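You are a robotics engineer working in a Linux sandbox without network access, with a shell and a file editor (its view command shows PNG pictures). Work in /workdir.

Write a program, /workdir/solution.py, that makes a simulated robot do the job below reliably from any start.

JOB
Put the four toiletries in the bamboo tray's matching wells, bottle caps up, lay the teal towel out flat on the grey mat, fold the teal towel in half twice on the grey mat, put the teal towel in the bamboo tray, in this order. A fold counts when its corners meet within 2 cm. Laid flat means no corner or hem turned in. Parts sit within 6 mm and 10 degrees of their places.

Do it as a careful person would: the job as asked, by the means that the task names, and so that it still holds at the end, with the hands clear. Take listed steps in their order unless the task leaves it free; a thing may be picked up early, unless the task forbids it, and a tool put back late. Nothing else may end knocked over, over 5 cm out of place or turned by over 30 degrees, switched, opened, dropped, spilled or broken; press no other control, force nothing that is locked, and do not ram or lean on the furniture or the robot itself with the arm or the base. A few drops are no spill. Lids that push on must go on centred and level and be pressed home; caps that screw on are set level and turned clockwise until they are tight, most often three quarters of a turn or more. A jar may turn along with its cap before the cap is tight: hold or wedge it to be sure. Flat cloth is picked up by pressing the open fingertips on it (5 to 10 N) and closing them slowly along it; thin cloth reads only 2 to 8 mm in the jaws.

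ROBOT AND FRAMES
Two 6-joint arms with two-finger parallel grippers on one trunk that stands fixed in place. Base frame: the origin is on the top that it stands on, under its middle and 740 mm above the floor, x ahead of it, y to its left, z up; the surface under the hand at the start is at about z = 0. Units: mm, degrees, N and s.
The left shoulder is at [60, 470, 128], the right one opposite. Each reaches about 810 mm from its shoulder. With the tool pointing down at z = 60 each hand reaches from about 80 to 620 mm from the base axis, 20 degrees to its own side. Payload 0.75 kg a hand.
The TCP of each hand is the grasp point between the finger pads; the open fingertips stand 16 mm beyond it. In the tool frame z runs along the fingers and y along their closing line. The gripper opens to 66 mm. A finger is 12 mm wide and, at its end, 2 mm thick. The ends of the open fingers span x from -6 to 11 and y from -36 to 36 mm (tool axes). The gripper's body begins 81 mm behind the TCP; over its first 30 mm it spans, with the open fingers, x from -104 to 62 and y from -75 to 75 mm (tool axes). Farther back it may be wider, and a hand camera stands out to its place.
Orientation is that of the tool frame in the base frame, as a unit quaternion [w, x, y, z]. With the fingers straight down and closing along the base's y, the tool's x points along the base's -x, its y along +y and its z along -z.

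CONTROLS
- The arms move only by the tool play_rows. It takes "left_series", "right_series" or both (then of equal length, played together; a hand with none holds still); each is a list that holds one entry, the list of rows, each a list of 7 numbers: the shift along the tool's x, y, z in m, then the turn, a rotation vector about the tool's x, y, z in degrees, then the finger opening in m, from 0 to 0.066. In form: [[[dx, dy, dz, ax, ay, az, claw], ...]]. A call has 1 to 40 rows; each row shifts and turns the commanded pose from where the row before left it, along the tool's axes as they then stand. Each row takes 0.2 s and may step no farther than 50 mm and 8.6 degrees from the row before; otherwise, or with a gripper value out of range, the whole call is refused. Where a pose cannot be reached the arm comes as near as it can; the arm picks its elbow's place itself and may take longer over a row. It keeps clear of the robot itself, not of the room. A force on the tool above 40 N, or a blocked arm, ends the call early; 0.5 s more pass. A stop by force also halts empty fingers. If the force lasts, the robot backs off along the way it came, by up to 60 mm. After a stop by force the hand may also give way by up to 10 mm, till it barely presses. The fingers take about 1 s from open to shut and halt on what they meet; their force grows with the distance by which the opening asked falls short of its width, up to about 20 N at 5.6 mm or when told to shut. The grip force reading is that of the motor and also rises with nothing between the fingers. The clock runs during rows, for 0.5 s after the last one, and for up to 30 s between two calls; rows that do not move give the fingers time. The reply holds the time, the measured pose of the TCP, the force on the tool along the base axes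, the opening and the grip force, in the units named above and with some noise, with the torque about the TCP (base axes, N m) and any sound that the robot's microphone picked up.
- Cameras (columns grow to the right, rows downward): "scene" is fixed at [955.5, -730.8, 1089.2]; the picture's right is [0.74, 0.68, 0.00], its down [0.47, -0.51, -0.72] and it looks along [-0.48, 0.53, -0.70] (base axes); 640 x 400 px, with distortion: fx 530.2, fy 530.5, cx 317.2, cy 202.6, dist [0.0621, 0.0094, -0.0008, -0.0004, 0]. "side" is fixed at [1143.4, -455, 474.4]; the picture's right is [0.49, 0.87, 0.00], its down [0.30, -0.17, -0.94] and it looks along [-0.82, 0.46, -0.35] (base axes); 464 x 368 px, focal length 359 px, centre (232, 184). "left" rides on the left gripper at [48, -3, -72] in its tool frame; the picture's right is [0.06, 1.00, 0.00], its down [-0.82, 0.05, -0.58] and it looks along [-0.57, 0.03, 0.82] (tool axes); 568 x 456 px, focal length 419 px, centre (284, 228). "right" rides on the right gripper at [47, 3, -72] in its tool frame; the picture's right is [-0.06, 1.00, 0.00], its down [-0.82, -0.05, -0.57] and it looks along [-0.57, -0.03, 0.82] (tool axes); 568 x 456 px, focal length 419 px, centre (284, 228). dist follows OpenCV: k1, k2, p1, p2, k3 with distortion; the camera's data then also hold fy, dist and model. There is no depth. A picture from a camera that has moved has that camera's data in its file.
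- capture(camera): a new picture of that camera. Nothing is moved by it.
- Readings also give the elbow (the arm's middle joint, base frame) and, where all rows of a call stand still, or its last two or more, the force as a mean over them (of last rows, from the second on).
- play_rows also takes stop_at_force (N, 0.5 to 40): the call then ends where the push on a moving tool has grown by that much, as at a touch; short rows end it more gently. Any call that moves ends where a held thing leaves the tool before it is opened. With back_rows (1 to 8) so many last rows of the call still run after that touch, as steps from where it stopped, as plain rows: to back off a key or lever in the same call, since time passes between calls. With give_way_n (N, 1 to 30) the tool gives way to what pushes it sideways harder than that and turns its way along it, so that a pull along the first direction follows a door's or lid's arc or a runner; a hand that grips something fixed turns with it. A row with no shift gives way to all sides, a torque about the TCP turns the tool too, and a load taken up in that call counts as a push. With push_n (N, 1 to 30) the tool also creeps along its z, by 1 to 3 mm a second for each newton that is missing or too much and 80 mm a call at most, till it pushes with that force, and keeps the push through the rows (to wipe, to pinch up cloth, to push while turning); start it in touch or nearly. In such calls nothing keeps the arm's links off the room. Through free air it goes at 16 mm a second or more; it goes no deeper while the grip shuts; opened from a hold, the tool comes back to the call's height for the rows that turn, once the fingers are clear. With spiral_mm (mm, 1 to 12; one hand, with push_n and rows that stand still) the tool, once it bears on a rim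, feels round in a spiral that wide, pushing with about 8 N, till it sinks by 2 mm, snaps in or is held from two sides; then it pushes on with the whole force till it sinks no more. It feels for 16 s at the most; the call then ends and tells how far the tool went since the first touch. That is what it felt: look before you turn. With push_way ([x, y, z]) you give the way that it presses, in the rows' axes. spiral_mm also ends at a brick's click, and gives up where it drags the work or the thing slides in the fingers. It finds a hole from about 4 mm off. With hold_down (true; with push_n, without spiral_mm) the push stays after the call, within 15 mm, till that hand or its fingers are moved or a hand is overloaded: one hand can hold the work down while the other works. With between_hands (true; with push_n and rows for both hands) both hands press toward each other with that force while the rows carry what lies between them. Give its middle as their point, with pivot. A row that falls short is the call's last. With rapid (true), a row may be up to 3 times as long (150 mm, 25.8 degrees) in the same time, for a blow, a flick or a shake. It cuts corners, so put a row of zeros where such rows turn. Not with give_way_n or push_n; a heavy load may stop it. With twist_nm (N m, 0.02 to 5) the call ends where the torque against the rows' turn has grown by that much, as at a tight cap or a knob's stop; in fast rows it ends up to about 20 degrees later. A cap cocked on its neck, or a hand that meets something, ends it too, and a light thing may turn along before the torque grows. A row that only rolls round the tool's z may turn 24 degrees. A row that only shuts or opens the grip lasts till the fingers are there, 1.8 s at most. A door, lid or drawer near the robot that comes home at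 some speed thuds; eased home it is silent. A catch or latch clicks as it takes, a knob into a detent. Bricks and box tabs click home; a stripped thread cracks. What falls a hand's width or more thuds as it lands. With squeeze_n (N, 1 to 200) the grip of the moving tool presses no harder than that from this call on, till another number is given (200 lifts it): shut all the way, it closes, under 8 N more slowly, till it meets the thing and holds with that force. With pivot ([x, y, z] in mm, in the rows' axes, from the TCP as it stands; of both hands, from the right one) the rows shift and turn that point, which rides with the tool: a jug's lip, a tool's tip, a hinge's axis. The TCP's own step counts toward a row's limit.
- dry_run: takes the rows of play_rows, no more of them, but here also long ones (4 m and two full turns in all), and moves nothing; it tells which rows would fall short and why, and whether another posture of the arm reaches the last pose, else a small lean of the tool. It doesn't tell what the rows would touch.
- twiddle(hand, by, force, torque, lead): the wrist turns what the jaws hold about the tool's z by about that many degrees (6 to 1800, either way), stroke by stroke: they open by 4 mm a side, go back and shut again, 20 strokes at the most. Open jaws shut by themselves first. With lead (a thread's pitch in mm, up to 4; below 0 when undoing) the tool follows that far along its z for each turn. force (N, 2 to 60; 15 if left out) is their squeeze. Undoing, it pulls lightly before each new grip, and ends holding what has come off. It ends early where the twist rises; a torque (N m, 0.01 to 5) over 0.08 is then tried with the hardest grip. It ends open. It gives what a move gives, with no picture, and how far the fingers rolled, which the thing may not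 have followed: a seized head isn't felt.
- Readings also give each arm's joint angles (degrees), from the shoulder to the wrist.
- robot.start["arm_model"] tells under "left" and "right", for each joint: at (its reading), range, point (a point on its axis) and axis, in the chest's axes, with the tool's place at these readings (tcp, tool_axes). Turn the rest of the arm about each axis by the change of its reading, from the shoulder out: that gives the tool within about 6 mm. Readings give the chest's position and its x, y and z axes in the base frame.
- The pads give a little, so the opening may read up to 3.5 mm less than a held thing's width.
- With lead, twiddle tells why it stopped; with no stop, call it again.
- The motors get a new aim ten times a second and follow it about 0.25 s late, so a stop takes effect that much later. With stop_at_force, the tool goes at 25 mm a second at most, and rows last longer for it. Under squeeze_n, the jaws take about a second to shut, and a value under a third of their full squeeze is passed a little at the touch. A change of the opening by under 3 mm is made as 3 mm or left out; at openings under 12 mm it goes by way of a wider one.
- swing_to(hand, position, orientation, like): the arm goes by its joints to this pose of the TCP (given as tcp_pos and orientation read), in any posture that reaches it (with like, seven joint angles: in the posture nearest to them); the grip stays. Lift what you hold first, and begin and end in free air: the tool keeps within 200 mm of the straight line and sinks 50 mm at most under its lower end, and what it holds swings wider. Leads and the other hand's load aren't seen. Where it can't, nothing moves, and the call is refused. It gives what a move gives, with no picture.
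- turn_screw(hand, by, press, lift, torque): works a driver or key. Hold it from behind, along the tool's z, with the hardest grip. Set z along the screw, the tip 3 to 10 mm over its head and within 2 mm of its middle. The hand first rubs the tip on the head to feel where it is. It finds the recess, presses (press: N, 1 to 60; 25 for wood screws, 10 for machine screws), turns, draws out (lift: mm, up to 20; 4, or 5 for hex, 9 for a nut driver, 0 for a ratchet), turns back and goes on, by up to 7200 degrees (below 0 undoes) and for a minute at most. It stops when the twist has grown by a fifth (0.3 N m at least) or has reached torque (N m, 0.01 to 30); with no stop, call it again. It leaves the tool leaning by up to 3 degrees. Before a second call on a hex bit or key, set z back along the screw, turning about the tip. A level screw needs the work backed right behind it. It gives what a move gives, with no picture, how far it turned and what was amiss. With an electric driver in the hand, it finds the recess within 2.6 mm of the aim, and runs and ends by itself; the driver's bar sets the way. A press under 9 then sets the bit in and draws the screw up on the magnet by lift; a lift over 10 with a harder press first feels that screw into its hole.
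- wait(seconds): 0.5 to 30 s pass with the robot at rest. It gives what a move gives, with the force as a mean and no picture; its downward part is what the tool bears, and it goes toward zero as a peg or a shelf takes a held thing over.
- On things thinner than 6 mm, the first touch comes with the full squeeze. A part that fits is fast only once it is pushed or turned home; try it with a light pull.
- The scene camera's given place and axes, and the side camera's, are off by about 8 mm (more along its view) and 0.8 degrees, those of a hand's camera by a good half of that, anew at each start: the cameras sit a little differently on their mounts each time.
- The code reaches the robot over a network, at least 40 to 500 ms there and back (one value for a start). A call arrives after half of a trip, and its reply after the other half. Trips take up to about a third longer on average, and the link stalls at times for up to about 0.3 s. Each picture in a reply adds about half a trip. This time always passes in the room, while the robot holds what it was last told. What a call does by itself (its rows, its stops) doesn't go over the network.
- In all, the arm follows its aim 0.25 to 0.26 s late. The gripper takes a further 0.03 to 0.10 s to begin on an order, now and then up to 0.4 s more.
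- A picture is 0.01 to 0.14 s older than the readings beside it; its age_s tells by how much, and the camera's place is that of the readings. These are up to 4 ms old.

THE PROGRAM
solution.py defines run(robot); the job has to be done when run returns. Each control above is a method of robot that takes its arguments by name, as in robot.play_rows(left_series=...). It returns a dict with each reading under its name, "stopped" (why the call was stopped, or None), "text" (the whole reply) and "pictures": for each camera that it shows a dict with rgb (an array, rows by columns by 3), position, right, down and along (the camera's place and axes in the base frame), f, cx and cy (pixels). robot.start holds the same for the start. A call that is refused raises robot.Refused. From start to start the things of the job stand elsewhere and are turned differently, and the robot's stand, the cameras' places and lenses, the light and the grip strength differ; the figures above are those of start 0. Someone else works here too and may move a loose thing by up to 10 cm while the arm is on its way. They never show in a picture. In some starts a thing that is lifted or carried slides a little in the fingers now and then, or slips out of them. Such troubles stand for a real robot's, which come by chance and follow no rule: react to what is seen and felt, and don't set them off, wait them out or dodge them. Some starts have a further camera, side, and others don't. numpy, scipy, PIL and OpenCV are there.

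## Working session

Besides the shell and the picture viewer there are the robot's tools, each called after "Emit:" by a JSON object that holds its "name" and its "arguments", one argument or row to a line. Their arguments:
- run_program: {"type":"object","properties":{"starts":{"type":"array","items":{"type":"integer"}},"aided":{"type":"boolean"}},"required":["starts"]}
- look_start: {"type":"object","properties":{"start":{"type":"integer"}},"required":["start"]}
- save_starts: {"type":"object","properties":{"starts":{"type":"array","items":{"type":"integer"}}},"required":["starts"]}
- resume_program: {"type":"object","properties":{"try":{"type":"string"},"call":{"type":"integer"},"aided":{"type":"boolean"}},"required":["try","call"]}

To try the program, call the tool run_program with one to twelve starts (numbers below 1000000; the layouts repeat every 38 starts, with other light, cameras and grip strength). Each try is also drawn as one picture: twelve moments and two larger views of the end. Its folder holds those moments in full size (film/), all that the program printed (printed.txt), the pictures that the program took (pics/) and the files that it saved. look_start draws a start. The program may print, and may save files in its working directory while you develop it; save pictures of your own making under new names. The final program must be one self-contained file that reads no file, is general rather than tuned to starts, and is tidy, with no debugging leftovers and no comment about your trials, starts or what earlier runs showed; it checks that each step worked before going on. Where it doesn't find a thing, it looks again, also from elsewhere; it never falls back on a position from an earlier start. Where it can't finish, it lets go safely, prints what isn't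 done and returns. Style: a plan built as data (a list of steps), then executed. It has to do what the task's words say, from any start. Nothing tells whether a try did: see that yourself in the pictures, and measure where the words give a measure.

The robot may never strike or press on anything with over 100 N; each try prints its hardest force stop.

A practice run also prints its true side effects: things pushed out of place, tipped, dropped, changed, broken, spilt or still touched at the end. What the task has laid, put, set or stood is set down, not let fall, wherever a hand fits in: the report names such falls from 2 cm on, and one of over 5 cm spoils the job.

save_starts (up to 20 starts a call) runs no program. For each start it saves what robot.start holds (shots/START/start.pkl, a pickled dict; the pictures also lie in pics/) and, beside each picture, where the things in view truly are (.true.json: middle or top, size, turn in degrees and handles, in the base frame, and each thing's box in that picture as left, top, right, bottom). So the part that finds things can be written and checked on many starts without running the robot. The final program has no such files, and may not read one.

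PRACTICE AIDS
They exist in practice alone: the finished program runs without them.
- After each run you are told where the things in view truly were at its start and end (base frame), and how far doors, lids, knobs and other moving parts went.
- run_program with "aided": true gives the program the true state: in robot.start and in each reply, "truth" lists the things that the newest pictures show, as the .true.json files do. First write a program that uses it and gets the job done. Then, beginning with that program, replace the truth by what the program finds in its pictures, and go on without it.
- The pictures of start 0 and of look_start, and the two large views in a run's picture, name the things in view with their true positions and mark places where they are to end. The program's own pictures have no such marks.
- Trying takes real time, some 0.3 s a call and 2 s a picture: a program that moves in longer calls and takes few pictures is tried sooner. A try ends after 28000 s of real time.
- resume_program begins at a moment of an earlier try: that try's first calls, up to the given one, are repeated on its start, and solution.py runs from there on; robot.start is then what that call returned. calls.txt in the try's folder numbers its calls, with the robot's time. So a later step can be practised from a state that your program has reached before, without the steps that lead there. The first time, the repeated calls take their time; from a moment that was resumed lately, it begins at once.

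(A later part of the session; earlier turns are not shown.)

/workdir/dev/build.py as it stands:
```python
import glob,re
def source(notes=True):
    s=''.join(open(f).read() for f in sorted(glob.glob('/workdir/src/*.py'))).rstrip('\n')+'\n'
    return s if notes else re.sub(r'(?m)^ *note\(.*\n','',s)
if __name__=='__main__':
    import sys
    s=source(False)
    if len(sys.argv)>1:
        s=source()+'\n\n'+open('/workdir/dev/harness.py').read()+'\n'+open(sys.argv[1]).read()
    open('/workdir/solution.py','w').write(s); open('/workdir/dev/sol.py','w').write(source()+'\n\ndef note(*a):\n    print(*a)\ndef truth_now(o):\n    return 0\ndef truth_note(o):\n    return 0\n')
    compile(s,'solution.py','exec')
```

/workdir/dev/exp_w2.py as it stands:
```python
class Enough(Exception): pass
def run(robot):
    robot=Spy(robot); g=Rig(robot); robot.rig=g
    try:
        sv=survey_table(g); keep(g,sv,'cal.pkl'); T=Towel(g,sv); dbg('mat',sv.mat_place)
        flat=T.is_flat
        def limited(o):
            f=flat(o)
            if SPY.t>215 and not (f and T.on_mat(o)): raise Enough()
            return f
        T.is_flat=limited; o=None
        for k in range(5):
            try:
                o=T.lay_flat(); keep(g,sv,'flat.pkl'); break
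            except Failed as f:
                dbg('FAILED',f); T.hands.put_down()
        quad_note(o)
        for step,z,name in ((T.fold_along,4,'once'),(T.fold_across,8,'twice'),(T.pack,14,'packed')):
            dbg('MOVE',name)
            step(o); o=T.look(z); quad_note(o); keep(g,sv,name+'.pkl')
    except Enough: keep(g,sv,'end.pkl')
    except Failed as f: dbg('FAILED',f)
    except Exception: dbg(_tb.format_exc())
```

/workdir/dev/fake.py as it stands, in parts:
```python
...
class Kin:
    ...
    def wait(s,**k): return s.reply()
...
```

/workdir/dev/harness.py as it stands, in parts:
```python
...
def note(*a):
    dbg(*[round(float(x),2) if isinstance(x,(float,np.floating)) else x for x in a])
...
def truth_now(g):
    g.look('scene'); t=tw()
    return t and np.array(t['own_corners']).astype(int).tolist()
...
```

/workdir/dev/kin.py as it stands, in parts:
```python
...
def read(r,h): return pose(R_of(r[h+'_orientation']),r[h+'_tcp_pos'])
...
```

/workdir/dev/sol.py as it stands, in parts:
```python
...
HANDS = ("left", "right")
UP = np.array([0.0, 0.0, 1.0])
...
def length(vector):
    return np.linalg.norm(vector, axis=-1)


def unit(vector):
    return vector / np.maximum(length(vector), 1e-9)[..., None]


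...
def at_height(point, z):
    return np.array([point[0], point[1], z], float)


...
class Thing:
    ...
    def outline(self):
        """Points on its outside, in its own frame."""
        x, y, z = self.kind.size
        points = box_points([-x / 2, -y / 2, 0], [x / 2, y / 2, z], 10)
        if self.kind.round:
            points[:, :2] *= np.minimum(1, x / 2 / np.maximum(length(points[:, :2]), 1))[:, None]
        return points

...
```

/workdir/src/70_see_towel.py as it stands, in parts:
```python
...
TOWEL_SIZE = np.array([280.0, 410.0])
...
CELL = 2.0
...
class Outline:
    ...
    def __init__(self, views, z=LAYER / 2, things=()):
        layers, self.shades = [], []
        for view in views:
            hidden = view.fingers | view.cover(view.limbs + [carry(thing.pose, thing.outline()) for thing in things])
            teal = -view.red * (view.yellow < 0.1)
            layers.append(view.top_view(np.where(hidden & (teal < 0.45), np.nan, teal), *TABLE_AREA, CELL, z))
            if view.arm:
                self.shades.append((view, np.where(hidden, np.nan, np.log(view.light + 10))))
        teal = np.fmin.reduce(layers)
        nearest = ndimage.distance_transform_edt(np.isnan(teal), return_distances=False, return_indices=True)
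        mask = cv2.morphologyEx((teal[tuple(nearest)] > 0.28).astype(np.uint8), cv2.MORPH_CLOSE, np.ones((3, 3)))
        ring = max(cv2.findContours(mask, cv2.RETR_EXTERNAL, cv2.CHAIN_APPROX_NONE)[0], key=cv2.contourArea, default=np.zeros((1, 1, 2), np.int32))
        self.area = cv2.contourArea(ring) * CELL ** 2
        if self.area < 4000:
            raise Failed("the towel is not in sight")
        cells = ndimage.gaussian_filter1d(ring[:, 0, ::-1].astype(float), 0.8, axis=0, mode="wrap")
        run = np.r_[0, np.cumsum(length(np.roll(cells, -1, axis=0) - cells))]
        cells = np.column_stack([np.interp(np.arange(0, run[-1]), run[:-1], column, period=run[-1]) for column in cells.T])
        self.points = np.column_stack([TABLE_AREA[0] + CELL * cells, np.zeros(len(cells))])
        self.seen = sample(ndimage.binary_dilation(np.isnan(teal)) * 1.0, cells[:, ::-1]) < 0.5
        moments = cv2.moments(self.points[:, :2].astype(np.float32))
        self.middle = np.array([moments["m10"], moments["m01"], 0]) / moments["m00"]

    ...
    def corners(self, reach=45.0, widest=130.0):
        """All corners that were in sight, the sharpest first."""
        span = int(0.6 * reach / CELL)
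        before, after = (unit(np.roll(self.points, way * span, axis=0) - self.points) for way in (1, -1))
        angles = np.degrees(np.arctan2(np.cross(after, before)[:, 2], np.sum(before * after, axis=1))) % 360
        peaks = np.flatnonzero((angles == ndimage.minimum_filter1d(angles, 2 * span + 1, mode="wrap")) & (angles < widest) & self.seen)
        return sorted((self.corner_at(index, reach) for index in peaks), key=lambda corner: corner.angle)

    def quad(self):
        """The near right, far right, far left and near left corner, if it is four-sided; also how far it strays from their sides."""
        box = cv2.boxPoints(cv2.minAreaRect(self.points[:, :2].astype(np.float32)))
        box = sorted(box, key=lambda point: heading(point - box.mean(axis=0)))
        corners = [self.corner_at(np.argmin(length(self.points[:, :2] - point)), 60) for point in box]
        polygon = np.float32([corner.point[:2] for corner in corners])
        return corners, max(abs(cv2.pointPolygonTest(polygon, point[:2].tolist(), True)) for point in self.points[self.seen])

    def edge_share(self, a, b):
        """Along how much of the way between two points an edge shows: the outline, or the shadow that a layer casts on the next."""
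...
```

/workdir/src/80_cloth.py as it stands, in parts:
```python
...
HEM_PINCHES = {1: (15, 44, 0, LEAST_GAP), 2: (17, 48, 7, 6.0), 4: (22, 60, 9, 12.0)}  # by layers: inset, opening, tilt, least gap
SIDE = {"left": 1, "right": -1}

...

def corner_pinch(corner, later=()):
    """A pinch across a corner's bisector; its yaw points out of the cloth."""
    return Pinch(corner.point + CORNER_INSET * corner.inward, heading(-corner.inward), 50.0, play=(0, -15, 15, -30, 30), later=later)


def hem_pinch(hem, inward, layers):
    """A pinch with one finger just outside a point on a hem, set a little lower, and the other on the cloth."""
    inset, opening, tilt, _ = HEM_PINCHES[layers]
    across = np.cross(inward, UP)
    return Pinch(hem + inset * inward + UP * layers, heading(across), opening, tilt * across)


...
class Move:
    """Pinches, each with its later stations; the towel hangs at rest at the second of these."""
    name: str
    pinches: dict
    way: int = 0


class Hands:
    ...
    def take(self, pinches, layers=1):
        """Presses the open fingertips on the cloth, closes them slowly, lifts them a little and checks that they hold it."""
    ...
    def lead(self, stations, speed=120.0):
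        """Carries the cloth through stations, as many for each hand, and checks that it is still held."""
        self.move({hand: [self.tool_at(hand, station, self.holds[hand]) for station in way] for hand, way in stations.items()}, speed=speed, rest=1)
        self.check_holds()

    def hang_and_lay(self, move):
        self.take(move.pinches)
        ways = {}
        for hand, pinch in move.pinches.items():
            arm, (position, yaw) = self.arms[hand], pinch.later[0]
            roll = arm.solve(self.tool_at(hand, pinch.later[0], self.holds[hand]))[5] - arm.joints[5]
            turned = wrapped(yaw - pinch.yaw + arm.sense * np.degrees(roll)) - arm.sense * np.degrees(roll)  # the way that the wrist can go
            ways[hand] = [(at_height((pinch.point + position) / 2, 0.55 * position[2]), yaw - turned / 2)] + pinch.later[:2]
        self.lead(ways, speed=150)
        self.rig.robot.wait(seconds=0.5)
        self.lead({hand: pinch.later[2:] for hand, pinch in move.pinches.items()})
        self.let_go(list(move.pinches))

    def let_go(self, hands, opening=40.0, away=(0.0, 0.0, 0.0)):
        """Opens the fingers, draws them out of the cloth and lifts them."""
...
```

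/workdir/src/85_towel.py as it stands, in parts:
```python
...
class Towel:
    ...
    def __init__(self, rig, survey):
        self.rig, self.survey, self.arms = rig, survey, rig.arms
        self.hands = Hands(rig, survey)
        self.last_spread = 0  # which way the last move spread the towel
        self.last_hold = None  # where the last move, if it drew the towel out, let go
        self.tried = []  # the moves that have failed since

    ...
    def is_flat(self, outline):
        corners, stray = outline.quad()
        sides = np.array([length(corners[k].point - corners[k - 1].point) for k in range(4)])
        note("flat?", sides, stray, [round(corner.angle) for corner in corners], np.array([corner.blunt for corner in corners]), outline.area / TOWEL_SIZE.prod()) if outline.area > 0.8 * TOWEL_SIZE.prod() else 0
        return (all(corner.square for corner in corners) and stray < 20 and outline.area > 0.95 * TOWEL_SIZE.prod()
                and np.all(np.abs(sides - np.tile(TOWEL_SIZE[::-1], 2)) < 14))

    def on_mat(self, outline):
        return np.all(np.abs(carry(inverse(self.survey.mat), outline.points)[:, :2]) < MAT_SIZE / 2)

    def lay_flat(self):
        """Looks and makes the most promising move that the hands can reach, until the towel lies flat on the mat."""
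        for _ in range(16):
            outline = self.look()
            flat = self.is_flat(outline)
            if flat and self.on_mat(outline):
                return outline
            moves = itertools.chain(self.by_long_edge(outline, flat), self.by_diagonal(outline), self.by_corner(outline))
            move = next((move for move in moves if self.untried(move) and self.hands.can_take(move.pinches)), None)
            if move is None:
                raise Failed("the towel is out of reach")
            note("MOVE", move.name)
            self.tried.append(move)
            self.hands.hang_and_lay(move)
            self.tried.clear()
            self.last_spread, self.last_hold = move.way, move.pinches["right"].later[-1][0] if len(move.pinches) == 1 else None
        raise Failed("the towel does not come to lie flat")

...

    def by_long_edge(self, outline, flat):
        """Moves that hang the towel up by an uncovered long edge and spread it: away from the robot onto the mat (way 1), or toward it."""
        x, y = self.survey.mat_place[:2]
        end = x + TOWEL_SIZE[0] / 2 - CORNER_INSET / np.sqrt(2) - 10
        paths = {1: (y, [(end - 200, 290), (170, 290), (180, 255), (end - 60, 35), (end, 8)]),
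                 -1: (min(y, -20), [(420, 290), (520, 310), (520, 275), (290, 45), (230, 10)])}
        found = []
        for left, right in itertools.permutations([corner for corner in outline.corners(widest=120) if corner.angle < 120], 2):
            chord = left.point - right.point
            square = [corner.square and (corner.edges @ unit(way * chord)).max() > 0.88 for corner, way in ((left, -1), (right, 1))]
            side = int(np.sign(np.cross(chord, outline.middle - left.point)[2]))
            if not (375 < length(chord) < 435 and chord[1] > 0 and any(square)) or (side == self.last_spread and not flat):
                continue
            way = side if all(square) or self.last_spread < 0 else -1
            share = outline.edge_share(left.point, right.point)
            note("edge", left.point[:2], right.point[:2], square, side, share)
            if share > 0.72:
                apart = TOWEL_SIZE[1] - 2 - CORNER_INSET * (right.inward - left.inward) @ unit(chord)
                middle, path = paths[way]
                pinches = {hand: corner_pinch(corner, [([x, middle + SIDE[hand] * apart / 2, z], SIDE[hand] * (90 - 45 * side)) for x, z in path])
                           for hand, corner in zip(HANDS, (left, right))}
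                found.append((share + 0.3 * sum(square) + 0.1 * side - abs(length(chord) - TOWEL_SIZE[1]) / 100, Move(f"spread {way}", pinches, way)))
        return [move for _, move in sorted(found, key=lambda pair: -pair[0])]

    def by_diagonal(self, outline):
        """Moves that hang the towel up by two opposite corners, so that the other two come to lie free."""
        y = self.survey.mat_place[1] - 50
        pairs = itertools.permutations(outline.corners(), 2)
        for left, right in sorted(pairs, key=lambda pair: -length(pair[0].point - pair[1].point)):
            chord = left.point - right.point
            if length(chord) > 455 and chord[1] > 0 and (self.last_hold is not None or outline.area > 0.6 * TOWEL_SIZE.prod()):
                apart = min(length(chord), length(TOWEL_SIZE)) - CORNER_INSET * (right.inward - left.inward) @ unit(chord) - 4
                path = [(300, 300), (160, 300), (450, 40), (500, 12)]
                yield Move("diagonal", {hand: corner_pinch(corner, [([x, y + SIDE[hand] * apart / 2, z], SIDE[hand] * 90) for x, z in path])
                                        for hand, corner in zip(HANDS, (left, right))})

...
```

```bash
cd /workdir && python3 - <<'E'
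import re
p='src/80_cloth.py'; s=open(p).read()
s=s.replace('''    """Pinches, each with its later stations; the towel hangs at rest at the second of these."""
    name: str
    pinches: dict
    way: int = 0
''','''    """Pinches, each with its later stations; the towel may be shaken at the first of these and hangs at rest at the second."""
    name: str
    pinches: dict
    way: int = 0
    shake: bool = False
''')
s=s.replace('''            ways[hand] = [(at_height((pinch.point + position) / 2, 0.55 * position[2]), yaw - turned / 2)] + pinch.later[:2]
        self.lead(ways, speed=150)
        self.rig.robot.wait(seconds=0.5)
        self.lead({hand: pinch.later[2:] for hand, pinch in move.pinches.items()})
        self.let_go(list(move.pinches))
''','''            ways[hand] = [(at_height((pinch.point + position) / 2, 0.55 * position[2]), yaw - turned / 2), (position, yaw)]
        self.lead(ways, speed=150)
        if move.shake:
            note("lifted", truth_now(self.rig))
            self.lead({hand: [(np.add(position, [swing, 0, 0]), yaw) for swing in SHAKE] for hand, (_, (position, yaw)) in ways.items()}, speed=235)
            note("shaken", truth_now(self.rig))
        self.lead({hand: pinch.later[1:2] for hand, pinch in move.pinches.items()})
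        self.rig.robot.wait(seconds=0.5)
        note("hanging", truth_now(self.rig)) if move.way else 0
        self.lead({hand: pinch.later[2:] for hand, pinch in move.pinches.items()})
        self.let_go(list(move.pinches), away=(20 * move.way, 0, 0))
''')
s=s.replace('''SIDE = {"left": 1''','''SHAKE = [-50, 50, -50, 50, -50, 0]  # in time with the swing of the hanging towel
SIDE = {"left": 1''')
s=s.replace('''def corner_pinch(corner, later=()):''','''def corner_pinch(corner, later=()):''')
s=s.replace("position, yaw) = self.arms[hand], pinch.later[0]","position, yaw, *_) = self.arms[hand], pinch.later[0]")
open(p,'w').write(s)

p='src/85_towel.py'; s=open(p).read()
a=s.index('    def by_long_edge'); b=s.index('    def by_diagonal')
s=s[:a]+'''    def by_long_edge(self, outline):
        """Moves that hang the towel up by an uncovered long edge and spread it on the mat: away from the robot (way 1), or toward it."""
        if len(self.spreads) >= (5 if outline.open > 0.7 else 2):
            return []
        found = []
        for left, right in itertools.permutations([corner for corner in outline.corners(widest=125) if corner.angle < 125], 2):
            chord = left.point - right.point
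            square = [corner.square and (corner.edges @ unit(way * chord)).max() > 0.88 for corner, way in ((left, -1), (right, 1))]
            if 365 < length(chord) < 435 and chord[1] > 0 and any(square) and (share := outline.edge_share(left.point, right.point)) > 0.72:
                move = self.spread(outline, (left, right), square)
                note("edge", left.point[:2], right.point[:2], square, move.way, share)
                found.append((share + 0.3 * sum(square) - 0.25 * (self.spreads[-1:] == [move.way]) - abs(length(chord) - TOWEL_SIZE[1]) / 100, move))
        return [move for _, move in sorted(found, key=lambda pair: -pair[0])]

    def spread(self, outline, corners, square):
        """The move by the long edge between a left and a right corner. Held by its hem, the towel hangs straight."""
        leftward = unit(corners[0].point - corners[1].point)
        way = int(np.sign(np.cross(leftward, outline.middle - corners[0].point)[2]))
        pinches, yaws, apart = {}, {}, TOWEL_SIZE[1] - 2
        for hand, corner, free in zip(HANDS, corners, square):
            if free or outline.open > 0.7:
                pinches[hand], yaws[hand] = hem_pinch(*outline.hem(corner, -SIDE[hand] * leftward, 22 if free else 60), 1), 90 * way
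            else:
                pinches[hand], yaws[hand] = corner_pinch(corner), SIDE[hand] * (90 - 45 * way)
            apart -= SIDE[hand] * (corner.point - pinches[hand].point) @ leftward
        x, y = self.survey.mat_place[:2]
        y += np.mean([(pinches[hand].point - corner.point) @ leftward for hand, corner in zip(HANDS, corners)])
        end = x - 10 + way * (TOWEL_SIZE[0] / 2 - 20)
        start = min(end - way * 340, 560)
        path = [(350, 310, 0), (start, 300, 0), (start + 10 * way, 262, 0), (end - 60 * way, 35, 15), (end, 8, 20)]
        for hand, pinch in pinches.items():
            pinch.later = [([x, y + SIDE[hand] * apart / 2, z], yaws[hand], [0, way * tilt, 0]) for x, z, tilt in path]
        return Move(f"spread {way} {[int(yaws[h] == 90 * way) for h in HANDS]}", pinches, way, shake=outline.open < 0.9)

'''+s[b:]
s=s.replace('''        self.last_spread = 0  # which way the last move spread the towel
''','''        self.spreads = []  # which ways the towel has been spread since it was last moved otherwise
''')
s=s.replace('''            flat = self.is_flat(outline)
            if flat and self.on_mat(outline):''','''            if self.is_flat(outline) and self.on_mat(outline):''')
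s=s.replace("self.by_long_edge(outline, flat)","self.by_long_edge(outline)")
s=s.replace('''            self.last_spread, self.last_hold = move.way, move.pinches["right"].later[-1][0] if len(move.pinches) == 1 else None
''','''            self.spreads = self.spreads + [move.way] if move.way else []
            self.last_hold = move.pinches["right"].later[-1][0] if len(move.pinches) == 1 else None
''')
s=s.replace("outline.area / TOWEL_SIZE.prod()) if outline.area > 0.8 * TOWEL_SIZE.prod() else 0","outline.open) if outline.open > 0.8 else 0")
s=s.replace("outline.area > 0.95 * TOWEL_SIZE.prod()","outline.open > 0.95").replace("outline.area > 0.6 * TOWEL_SIZE.prod()","outline.open > 0.6")
open(p,'w').write(s)

p='src/70_see_towel.py'; s=open(p).read()
s=s.replace('''        self.area = cv2.contourArea(ring) * CELL ** 2
        if self.area < 4000:''','''        self.open = cv2.contourArea(ring) * CELL ** 2 / TOWEL_SIZE.prod()  # its area, as a share of the towel's
        if self.open < 0.035:''')
s=s.replace('''    def quad(self):''','''    def hem(self, corner, way, distance):
        """The point of the outline at a distance from a corner, along the edge that runs most nearly some way, and the direction into the cloth."""
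        index = np.argmin(length(self.points - corner.point - distance * max(corner.edges, key=lambda edge: edge @ way)))
        ahead = unit(np.subtract(*self.points.take([index + 8, index - 8], axis=0, mode="wrap")))
        return self.points[index], np.cross(UP, unit(ahead + way * np.sign(ahead @ way))) * np.sign(np.cross(ahead, self.middle - self.points[index])[2])

    def quad(self):''')
open(p,'w').write(s)
E
grep -n "\.area" src/*.py dev/chk_moves.py dev/fake.py dev/harness.py dev/chk_towel.py; cat dev/chk_moves.py; cat dev/chk_towel.py | head -60
```

```text
dev/fake.py:23:    o.seen=np.ones(len(o.points),bool); o.area=cv2.contourArea(o.points[:,:2].astype(np.float32)); o.middle=c.mean(0); o.shades=[]; return o
dev/chk_towel.py:35:            print(run,G[0][0],len(vs),'open',t['lies_open'],'area',round(o.area/280/410,3),'stray',round(fl,1),[(round(c.angle),round(c.blunt,1),round(min(length(np.array(t['own_corners'])[:,:2]-c.point[:2])))) for c in q],round(time.time()-t0,2))
import sys; sys.path.insert(0,'/workdir/dev')
from looks import *
def towel_for(run,vs):
    d=pickle.load(open(run+'/cal.pkl','rb')); sv=Survey.__new__(Survey); sv.mat_place=d['mat']; sv.tray_place=d['tray']
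    return Towel(vs[0].rig,sv)
if __name__=='__main__':
  for run in sys.argv[1:]:
    for i,vs,o,t in looks(run)[:4]:
        if o is None or t is None: continue
        T=towel_for(run,vs); T.last_hold=np.array([400,-490,0]) if i>30 else None; t0=time.time()
        for m in itertools.chain(T.by_long_edge(o,False),T.by_diagonal(o),T.by_corner(o)):
            ok=T.hands.can_take(m.pinches)
            print(run[5:],i,m.name,[p.point[:2].round() for p in m.pinches.values()],ok,round(time.time()-t0,1))
            if ok: break
import sys,time; sys.path.insert(0,'/workdir/dev')
from off import *
def towel_of(t):
    x=[x for x in t or [] if 'towel' in x['name']]; return x[0] if x else None
def groups(run,first=0):
    out=[]
    for v in views_of(run,first):
        if out and v[0]-out[-1][-1][0]<=2 and np.allclose(v[1].rig.arms['left'].joints,out[-1][-1][1].rig.arms['left'].joints) and np.allclose(v[1].rig.arms['right'].joints,out[-1][-1][1].rig.arms['right'].joints): out[-1].append(v)
        else: out.append([v])
    return out
LO,HI=np.array([100,-620]),np.array([680,520])
def top(views,o=None,t=None,txt='',lo=LO,hi=HI,step=2.0,z=2):
    ims=[]
    for v in views:
        ims.append(np.stack([v.top_view(np.where(v.fingers,np.nan,v.rgb[...,k]),lo,hi,step,z) for k in range(3)],-1))
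    im=ims[0]
    for m in ims[1:]: im=np.where(np.isnan(im),m,im)
    im=np.ascontiguousarray(np.clip(np.nan_to_num(im)*1.3,0,255).astype(np.uint8)[::-1,::-1])
    def px(p): return (int(round(im.shape[1]-1-(p[1]-lo[1])/step)),int(round(im.shape[0]-1-(p[0]-lo[0])/step)))
    if o is not None:
        for p,s in zip(o.points,o.seen): cv2.circle(im,px(p),0,(255,255,0) if s else (255,0,255),-1)
        for c in o.corners():
            cv2.line(im,px(c.point),px(c.point+37*c.inward),(255,255,255) if c.square else (255,128,0),1)
    if t:
        for k,p in enumerate(t['own_corners']): cv2.circle(im,px(p),2,(255,0,0),-1); cv2.putText(im,str(k),px(p),0,0.45,(255,60,60),1)
    return label(im,txt)
if __name__=='__main__':
    ims=[]
    for run in sys.argv[1:]:
        for G in groups(run):
            if not any(v[1].camera=='scene' for v in G): continue
            vs=sorted([v[1] for v in G],key=lambda v:v.camera!='scene'); t=[towel_of(v[2]) for v in G if towel_of(v[2])]; t=t[0] if t else None
            if not t or t['top_z']>90: continue
            t0=time.time(); o=Outline(vs); q,fl=o.quad()
            print(run,G[0][0],len(vs),'open',t['lies_open'],'area',round(o.area/280/410,3),'stray',round(fl,1),[(round(c.angle),round(c.blunt,1),round(min(length(np.array(t['own_corners'])[:,:2]-c.point[:2])))) for c in q],round(time.time()-t0,2))
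            ims.append(top(vs,o,t,f'{run[:3]} {G[0][0]}',hi=np.array([640,300])))
    save('/workdir/view/a.png',mont(ims[:15],3,1.0))
```

```bash
cd /workdir && python3 - <<'E'
p='src/70_see_towel.py'; s=open(p).read()
a=s.index('        index = np.argmin(length(self.points - corner.point - distance'); b=s.index('    def quad')
s=s[:a]+'''        edge = max(corner.edges, key=lambda edge: edge @ way)
        return self.points[np.argmin(length(self.points - corner.point - distance * edge))], unit(corner.inward - corner.inward @ edge * edge)

'''+s[b:]
open(p,'w').write(s)
E
sed -i 's/o.area=cv2.contourArea(o.points\[:,:2\].astype(np.float32))/o.open=cv2.contourArea(o.points[:,:2].astype(np.float32))\/280\/410/' dev/fake.py; sed -i 's/round(o.area\/280\/410,3)/round(o.open,3)/' dev/chk_towel.py; sed -i 's/T.by_long_edge(o,False)/T.by_long_edge(o)/; s/looks(run)\[:4\]/looks(run)[1:]/' dev/chk_moves.py
python3 dev/build.py dev/exp_w2.py; cat dev/off.py | head -40; for s in 13 14 2 24 15 28 17 9; do python3 dev/chk_moves.py runs/027_start$s > /tmp/cm_$s.txt 2>&1 & done; wait; cat /tmp/cm_{13,14,2,24,15,28,17,9}.txt | cut -c1-170; nproc
```

```text
import sys,pickle,json,glob;sys.path.insert(0,'/workdir/dev')
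import sol
from sol import *
from montage import mont,save,label
np.set_printoptions(precision=2,suppress=True,linewidth=200)
class Fake:
    def __init__(s,st): s.start=st
def start(n):
    st=pickle.load(open(f'/workdir/shots/{n}/start.pkl','rb')); th=json.load(open(f'/workdir/shots/{n}/pics/000_scene.true.json'))['things']
    return Rig(Fake(st)),st,th
def truth_of(th):
    m=[t for t in th if t['name']=='grey mat'][0]['top']; t=[t for t in th if 'tray' in t['name'] and 'centre' in t][0]['centre']
    return np.array(m),at_height(t,0)
def readlog(d):
    out=[]
    with open(d+'/log.pkl','rb') as f:
        while True:
            try: out.append(pickle.load(f))
            except EOFError: return out
KN={'boxed soap':'SOAP','toothpaste carton':'CARTON','little shampoo bottle':'BOTTLE'}
def views_of(run,first=0,cams=('left','right','scene')):
    """(call, View, truth, reply) for each capture; every View has its own rig."""
    L=readlog(run if '/' in run else '/workdir/runs/'+run); out=[]; st0=L[0][2]
    if not all(h in st0.get('pictures',{}) for h in HANDS):
        n0=run.split('start')[-1]; first_run=sorted(glob.glob(f'/workdir/runs/*_start{n0}/log.pkl'))
        st0=next(s for s in (pickle.load(open(f,'rb'))[2] for f in first_run) if all(h in s.get('pictures',{}) for h in HANDS))
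    for i,(n,kw,d) in enumerate(L):
        if 'left_orientation' in d: last=d
        if n=='capture' and i>=first and kw['camera'] in cams:
            g=Rig(Fake(st0)); g.take(last)
            if 'state' in d:
                for h in HANDS: g.arms[h].errors=d['state']['errors'][h]
                g.scene_error=d['state']['scene']
            out.append((i,View(g,kw['camera'],d['pictures'][kw['camera']]),d.get('truth'),d))
    return out
def things_of(truth):
    return [(Thing(getattr(sol,KN[t['name']]),flat_pose(*t['centre'][:2],t['yaw']+90)),t) for t in truth or [] if t['name'] in KN and 'centre' in t]
edge [314.74 -62.09] [ 433.67 -462.82] [np.True_, np.False_] 1 0.9162441874837761
027_start13 45 spread 1 [1, 0] [array([316., -89.]), array([ 401., -444.])] True 0.5
edge [225.65 158.53] [ 378.25 -202.17] [np.True_, np.True_] 1 0.7471084401874373
027_start13 64 spread 1 [1, 1] [array([239., 136.]), array([ 360., -183.])] True 0.2
edge [274.27 197.24] [ 234.92 -218.  ] [np.True_, np.True_] -1 1.0
027_start13 86 spread -1 [1, 1] [array([283., 172.]), array([ 249., -195.])] True 0.2
edge [208.33 156.  ] [ 195.82 -235.51] [np.True_, np.True_] -1 0.9991297097753239
027_start13 110 spread -1 [1, 1] [array([229., 138.]), array([ 214., -216.])] True 0.5
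edge [339.66 -68.11] [ 437.88 -439.84] [np.True_, False] 1 0.9711058107087631
027_start14 40 spread 1 [1, 0] [array([329., -92.]), array([ 402., -429.])] True 0.9
edge [486.87 134.55] [ 393.36 -270.98] [np.True_, np.True_] 1 0.9775708795458742
edge [203.27 166.  ] [ 135.12 -231.22] [np.True_, np.True_] -1 0.9819741317105387
027_start14 65 spread 1 [1, 1] [array([469., 114.]), array([ 389., -245.])] True 0.3
edge [514.26 169.06] [ 499.8  -216.67] [np.True_, np.False_] 1 0.948389652072699
edge [243.48 176.37] [ 241.49 -240.04] [np.True_, np.True_] -1 0.997673419032017
027_start14 87 spread -1 [1, 1] [array([255., 152.]), array([ 254., -217.])] True 0.3
edge [193.55 169.68] [ 208.27 -229.7 ] [np.True_, np.True_] -1 0.9895769059594688
edge [469.5  187.67] [ 484.23 -231.1 ] [np.True_, np.True_] 1 0.9756893581594945
027_start14 106 spread -1 [1, 1] [array([213., 152.]), array([ 228., -210.])] True 0.4
edge [504.83 160.02] [ 520.72 -224.69] [np.True_, np.True_] 1 0.9754480969206412
edge [242.54 173.25] [ 245.07 -243.58] [np.True_, np.True_] -1 0.9975133655658205
027_start14 127 spread -1 [1, 1] [array([255., 150.]), array([ 257., -219.])] True 0.4
edge [342.5  -47.02] [ 396.78 -435.89] [np.True_, np.False_] 1 0.8180731497717177
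027_start2 40 spread 1 [1, 0] [array([333., -72.]), array([ 387., -399.])] True 0.5
edge [201.2  147.19] [ 155.27 -262.89] [np.True_, np.False_] -1 0.9814171629920571
027_start2 64 spread -1 [1, 1] [array([215., 125.]), array([ 173., -204.])] True 0.2
edge [280.04  17.07] [ 515.74 -307.47] [np.True_, np.False_] -1 0.9860731493738274
027_start2 83 spread -1 [1, 0] [array([303.,   6.]), array([ 506., -271.])] True 0.5
edge [197.93 166.51] [ 190.13 -214.19] [np.True_, np.False_] -1 0.9101199331832529
027_start2 105 spread -1 [1, 1] [array([217., 149.]), array([ 238., -186.])] True 0.3
edge [274.96  27.98] [ 526.91 -298.51] [np.True_, np.False_] -1 0.9266938031148088
027_start2 127 spread -1 [1, 0] [array([300.,  17.]), array([ 508., -266.])] True 0.7
edge [416.92 -62.47] [ 424.32 -449.13] [np.True_, np.True_] 1 0.9732694468832783
027_start24 41 spread 1 [1, 1] [array([397., -81.]), array([ 411., -426.])] True 0.4
edge [570.   116.47] [ 576.42 -294.42] [np.True_, np.True_] 1 0.978747116712093
027_start24 62 spread 1 [1, 1] [array([555.,  94.]), array([ 565., -270.])] True 0.3
edge [507.13 105.22] [ 286.72 -225.  ] [np.False_, np.True_] -1 0.8706896551724138
027_start24 80 spread -1 [0, 1] [array([487.,  73.]), array([ 310., -212.])] True 1.0
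edge [213.46  97.94] [ 204.09 -270.  ] [np.True_, np.True_] -1 0.9856477165927785
027_start24 99 spread -1 [1, 1] [array([227.,  76.]), array([ 222., -250.])] True 0.3
edge [527.59 107.05] [ 289.61 -202.2 ] [np.False_, np.True_] -1 0.7528813204747157
027_start24 117 spread -1 [0, 1] [array([507.,  75.]), array([ 313., -190.])] True 0.7
edge [422.   -66.96] [ 418.82 -452.83] [np.True_, np.False_] 1 0.9738793217680641
027_start15 44 spread 1 [1, 0] [array([407., -89.]), array([ 402., -419.])] True 0.5
edge [185.69 165.68] [ 219.53 -205.45] [np.True_, np.False_] -1 0.8075320319199519
027_start15 62 spread -1 [1, 1] [array([197., 142.]), array([ 240., -170.])] True 0.3
027_start15 78 draw [array([271., -62.])] True 0.9
edge [321.88 -66.48] [ 471.75 -447.99] [np.True_, np.True_] 1 0.9734371289819072
027_start15 94 spread 1 [1, 1] [array([321., -91.]), array([ 450., -432.])] True 0.2
edge [519.58 171.33] [ 519.77 -210.73] [np.True_, np.False_] 1 0.8004559166619063
edge [251.19 174.23] [ 292.19 -237.45] [np.True_, np.True_] -1 0.9731307727368912
027_start15 113 spread -1 [1, 1] [array([262., 150.]), array([ 299., -212.])] True 0.3
027_start28 44 diagonal [array([215., -78.]), array([ 398., -426.])] True 1.8
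edge [293.23  51.42] [ 517.18 -260.5 ] [np.True_, np.False_] -1 0.9841754559383287
027_start28 62 spread -1 [1, 0] [array([316.,  38.]), array([ 514., -223.])] True 1.5
edge [198.66 151.52] [ 213.39 -218.87] [np.True_, np.True_] -1 0.993667921164523
027_start28 84 spread -1 [1, 1] [array([217., 132.]), array([ 229., -198.])] True 0.3
027_start28 100 draw [array([ 229., -106.])] True 1.1
027_start28 117 draw [array([ 205., -134.])] True 0.7
edge [380.96 -64.31] [ 405.35 -449.47] [np.True_, np.False_] 1 0.8056675368858784
027_start17 40 spread 1 [1, 0] [array([367., -87.]), array([ 392., -414.])] True 0.8
edge [449.71  74.65] [ 239.7  -284.06] [np.True_, np.False_] 1 0.8354164549409978
edge [225.2  102.57] [ 239.7  -284.06] [np.True_, np.False_] -1 0.8167354187793827
027_start17 59 spread 1 [1, 0] [array([433.,  55.]), array([ 230., -247.])] True 0.8
edge [460.01  69.62] [ 243.86 -282.87] [np.True_, np.False_] 1 0.8307105546311031
edge [237.02 103.93] [ 243.86 -282.87] [np.True_, np.False_] -1 0.8081491277978021
027_start17 74 spread 1 [1, 0] [array([441.,  52.]), array([ 234., -246.])] True 0.6
edge [464.65  65.93] [ 248.42 -282.96] [np.True_, np.False_] 1 0.7999929241082184
edge [242.07 102.95] [ 248.42 -282.96] [np.True_, np.False_] -1 0.7344185787875703
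027_start17 89 spread 1 [1, 0] [array([445.,  48.]), array([ 236., -247.])] True 0.4
027_start17 105 draw [array([266., -66.])] True 0.4
edge [423.26 -64.56] [ 403.33 -445.95] [np.True_, np.False_] 1 0.9770489855939117
027_start17 121 spread 1 [1, 0] [array([407., -85.]), array([ 390., -410.])] True 0.2
edge [270.38 -88.78] [ 447.96 -435.59] [np.True_, False] 1 0.817379316630409
027_start9 45 spread 1 [1, 0] [array([ 267., -116.]), array([ 410., -430.])] True 1.0
edge [265.83 -86.47] [ 439.9  -464.82] [np.True_, np.False_] 1 0.7280515319209626
027_start9 60 spread 1 [1, 0] [array([ 260., -112.]), array([ 414., -437.])] True 0.8
027_start9 75 draw [array([ 251., -120.])] True 0.9
edge [362.06 -89.54] [ 394.47 -458.61] [np.True_, False] 1 0.7551708516353787
027_start9 91 spread 1 [1, 0] [array([ 345., -110.]), array([ 381., -423.])] True 0.5
027_start9 107 diagonal [array([157., -85.]), array([ 387., -423.])] True 0.3
2
```

```bash
cd /workdir && python3 - <<'E'
p='src/85_towel.py'; s=open(p).read()
s=s.replace('''SIDE[hand] * (90 - 45 * way)
''','''SIDE[hand] * (90 - 45 * way)
                apart -= 10  # such a corner stands up, and looks shorter than it is
''')
open(p,'w').write(s)
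E
sed -i 's/SPY.t>215/SPY.t>225/' dev/exp_w2.py; python3 dev/build.py dev/exp_w2.py; python3 dev/fake.py 2>&1 | tail -5 | cut -c1-200
```

```text
Traceback (most recent call last):
  File "/workdir/dev/fake.py", line 36, in <module>
    T.last_hold=np.zeros(3); go(T.hands.hang_and_lay,T.by_long_edge(shape(T,[(410,-465),(430,-46),(165,-24),(160,-150)]),False)[0])
                                                     ~~~~~~~~~~~~~~^^^^^^^^^^^^^^^^^^^^^^^^^^^^^^^^^^^^^^^^^^^^^^^^^^^^^^^^^^^^
TypeError: Towel.by_long_edge() takes 2 positional arguments but 3 were given
```

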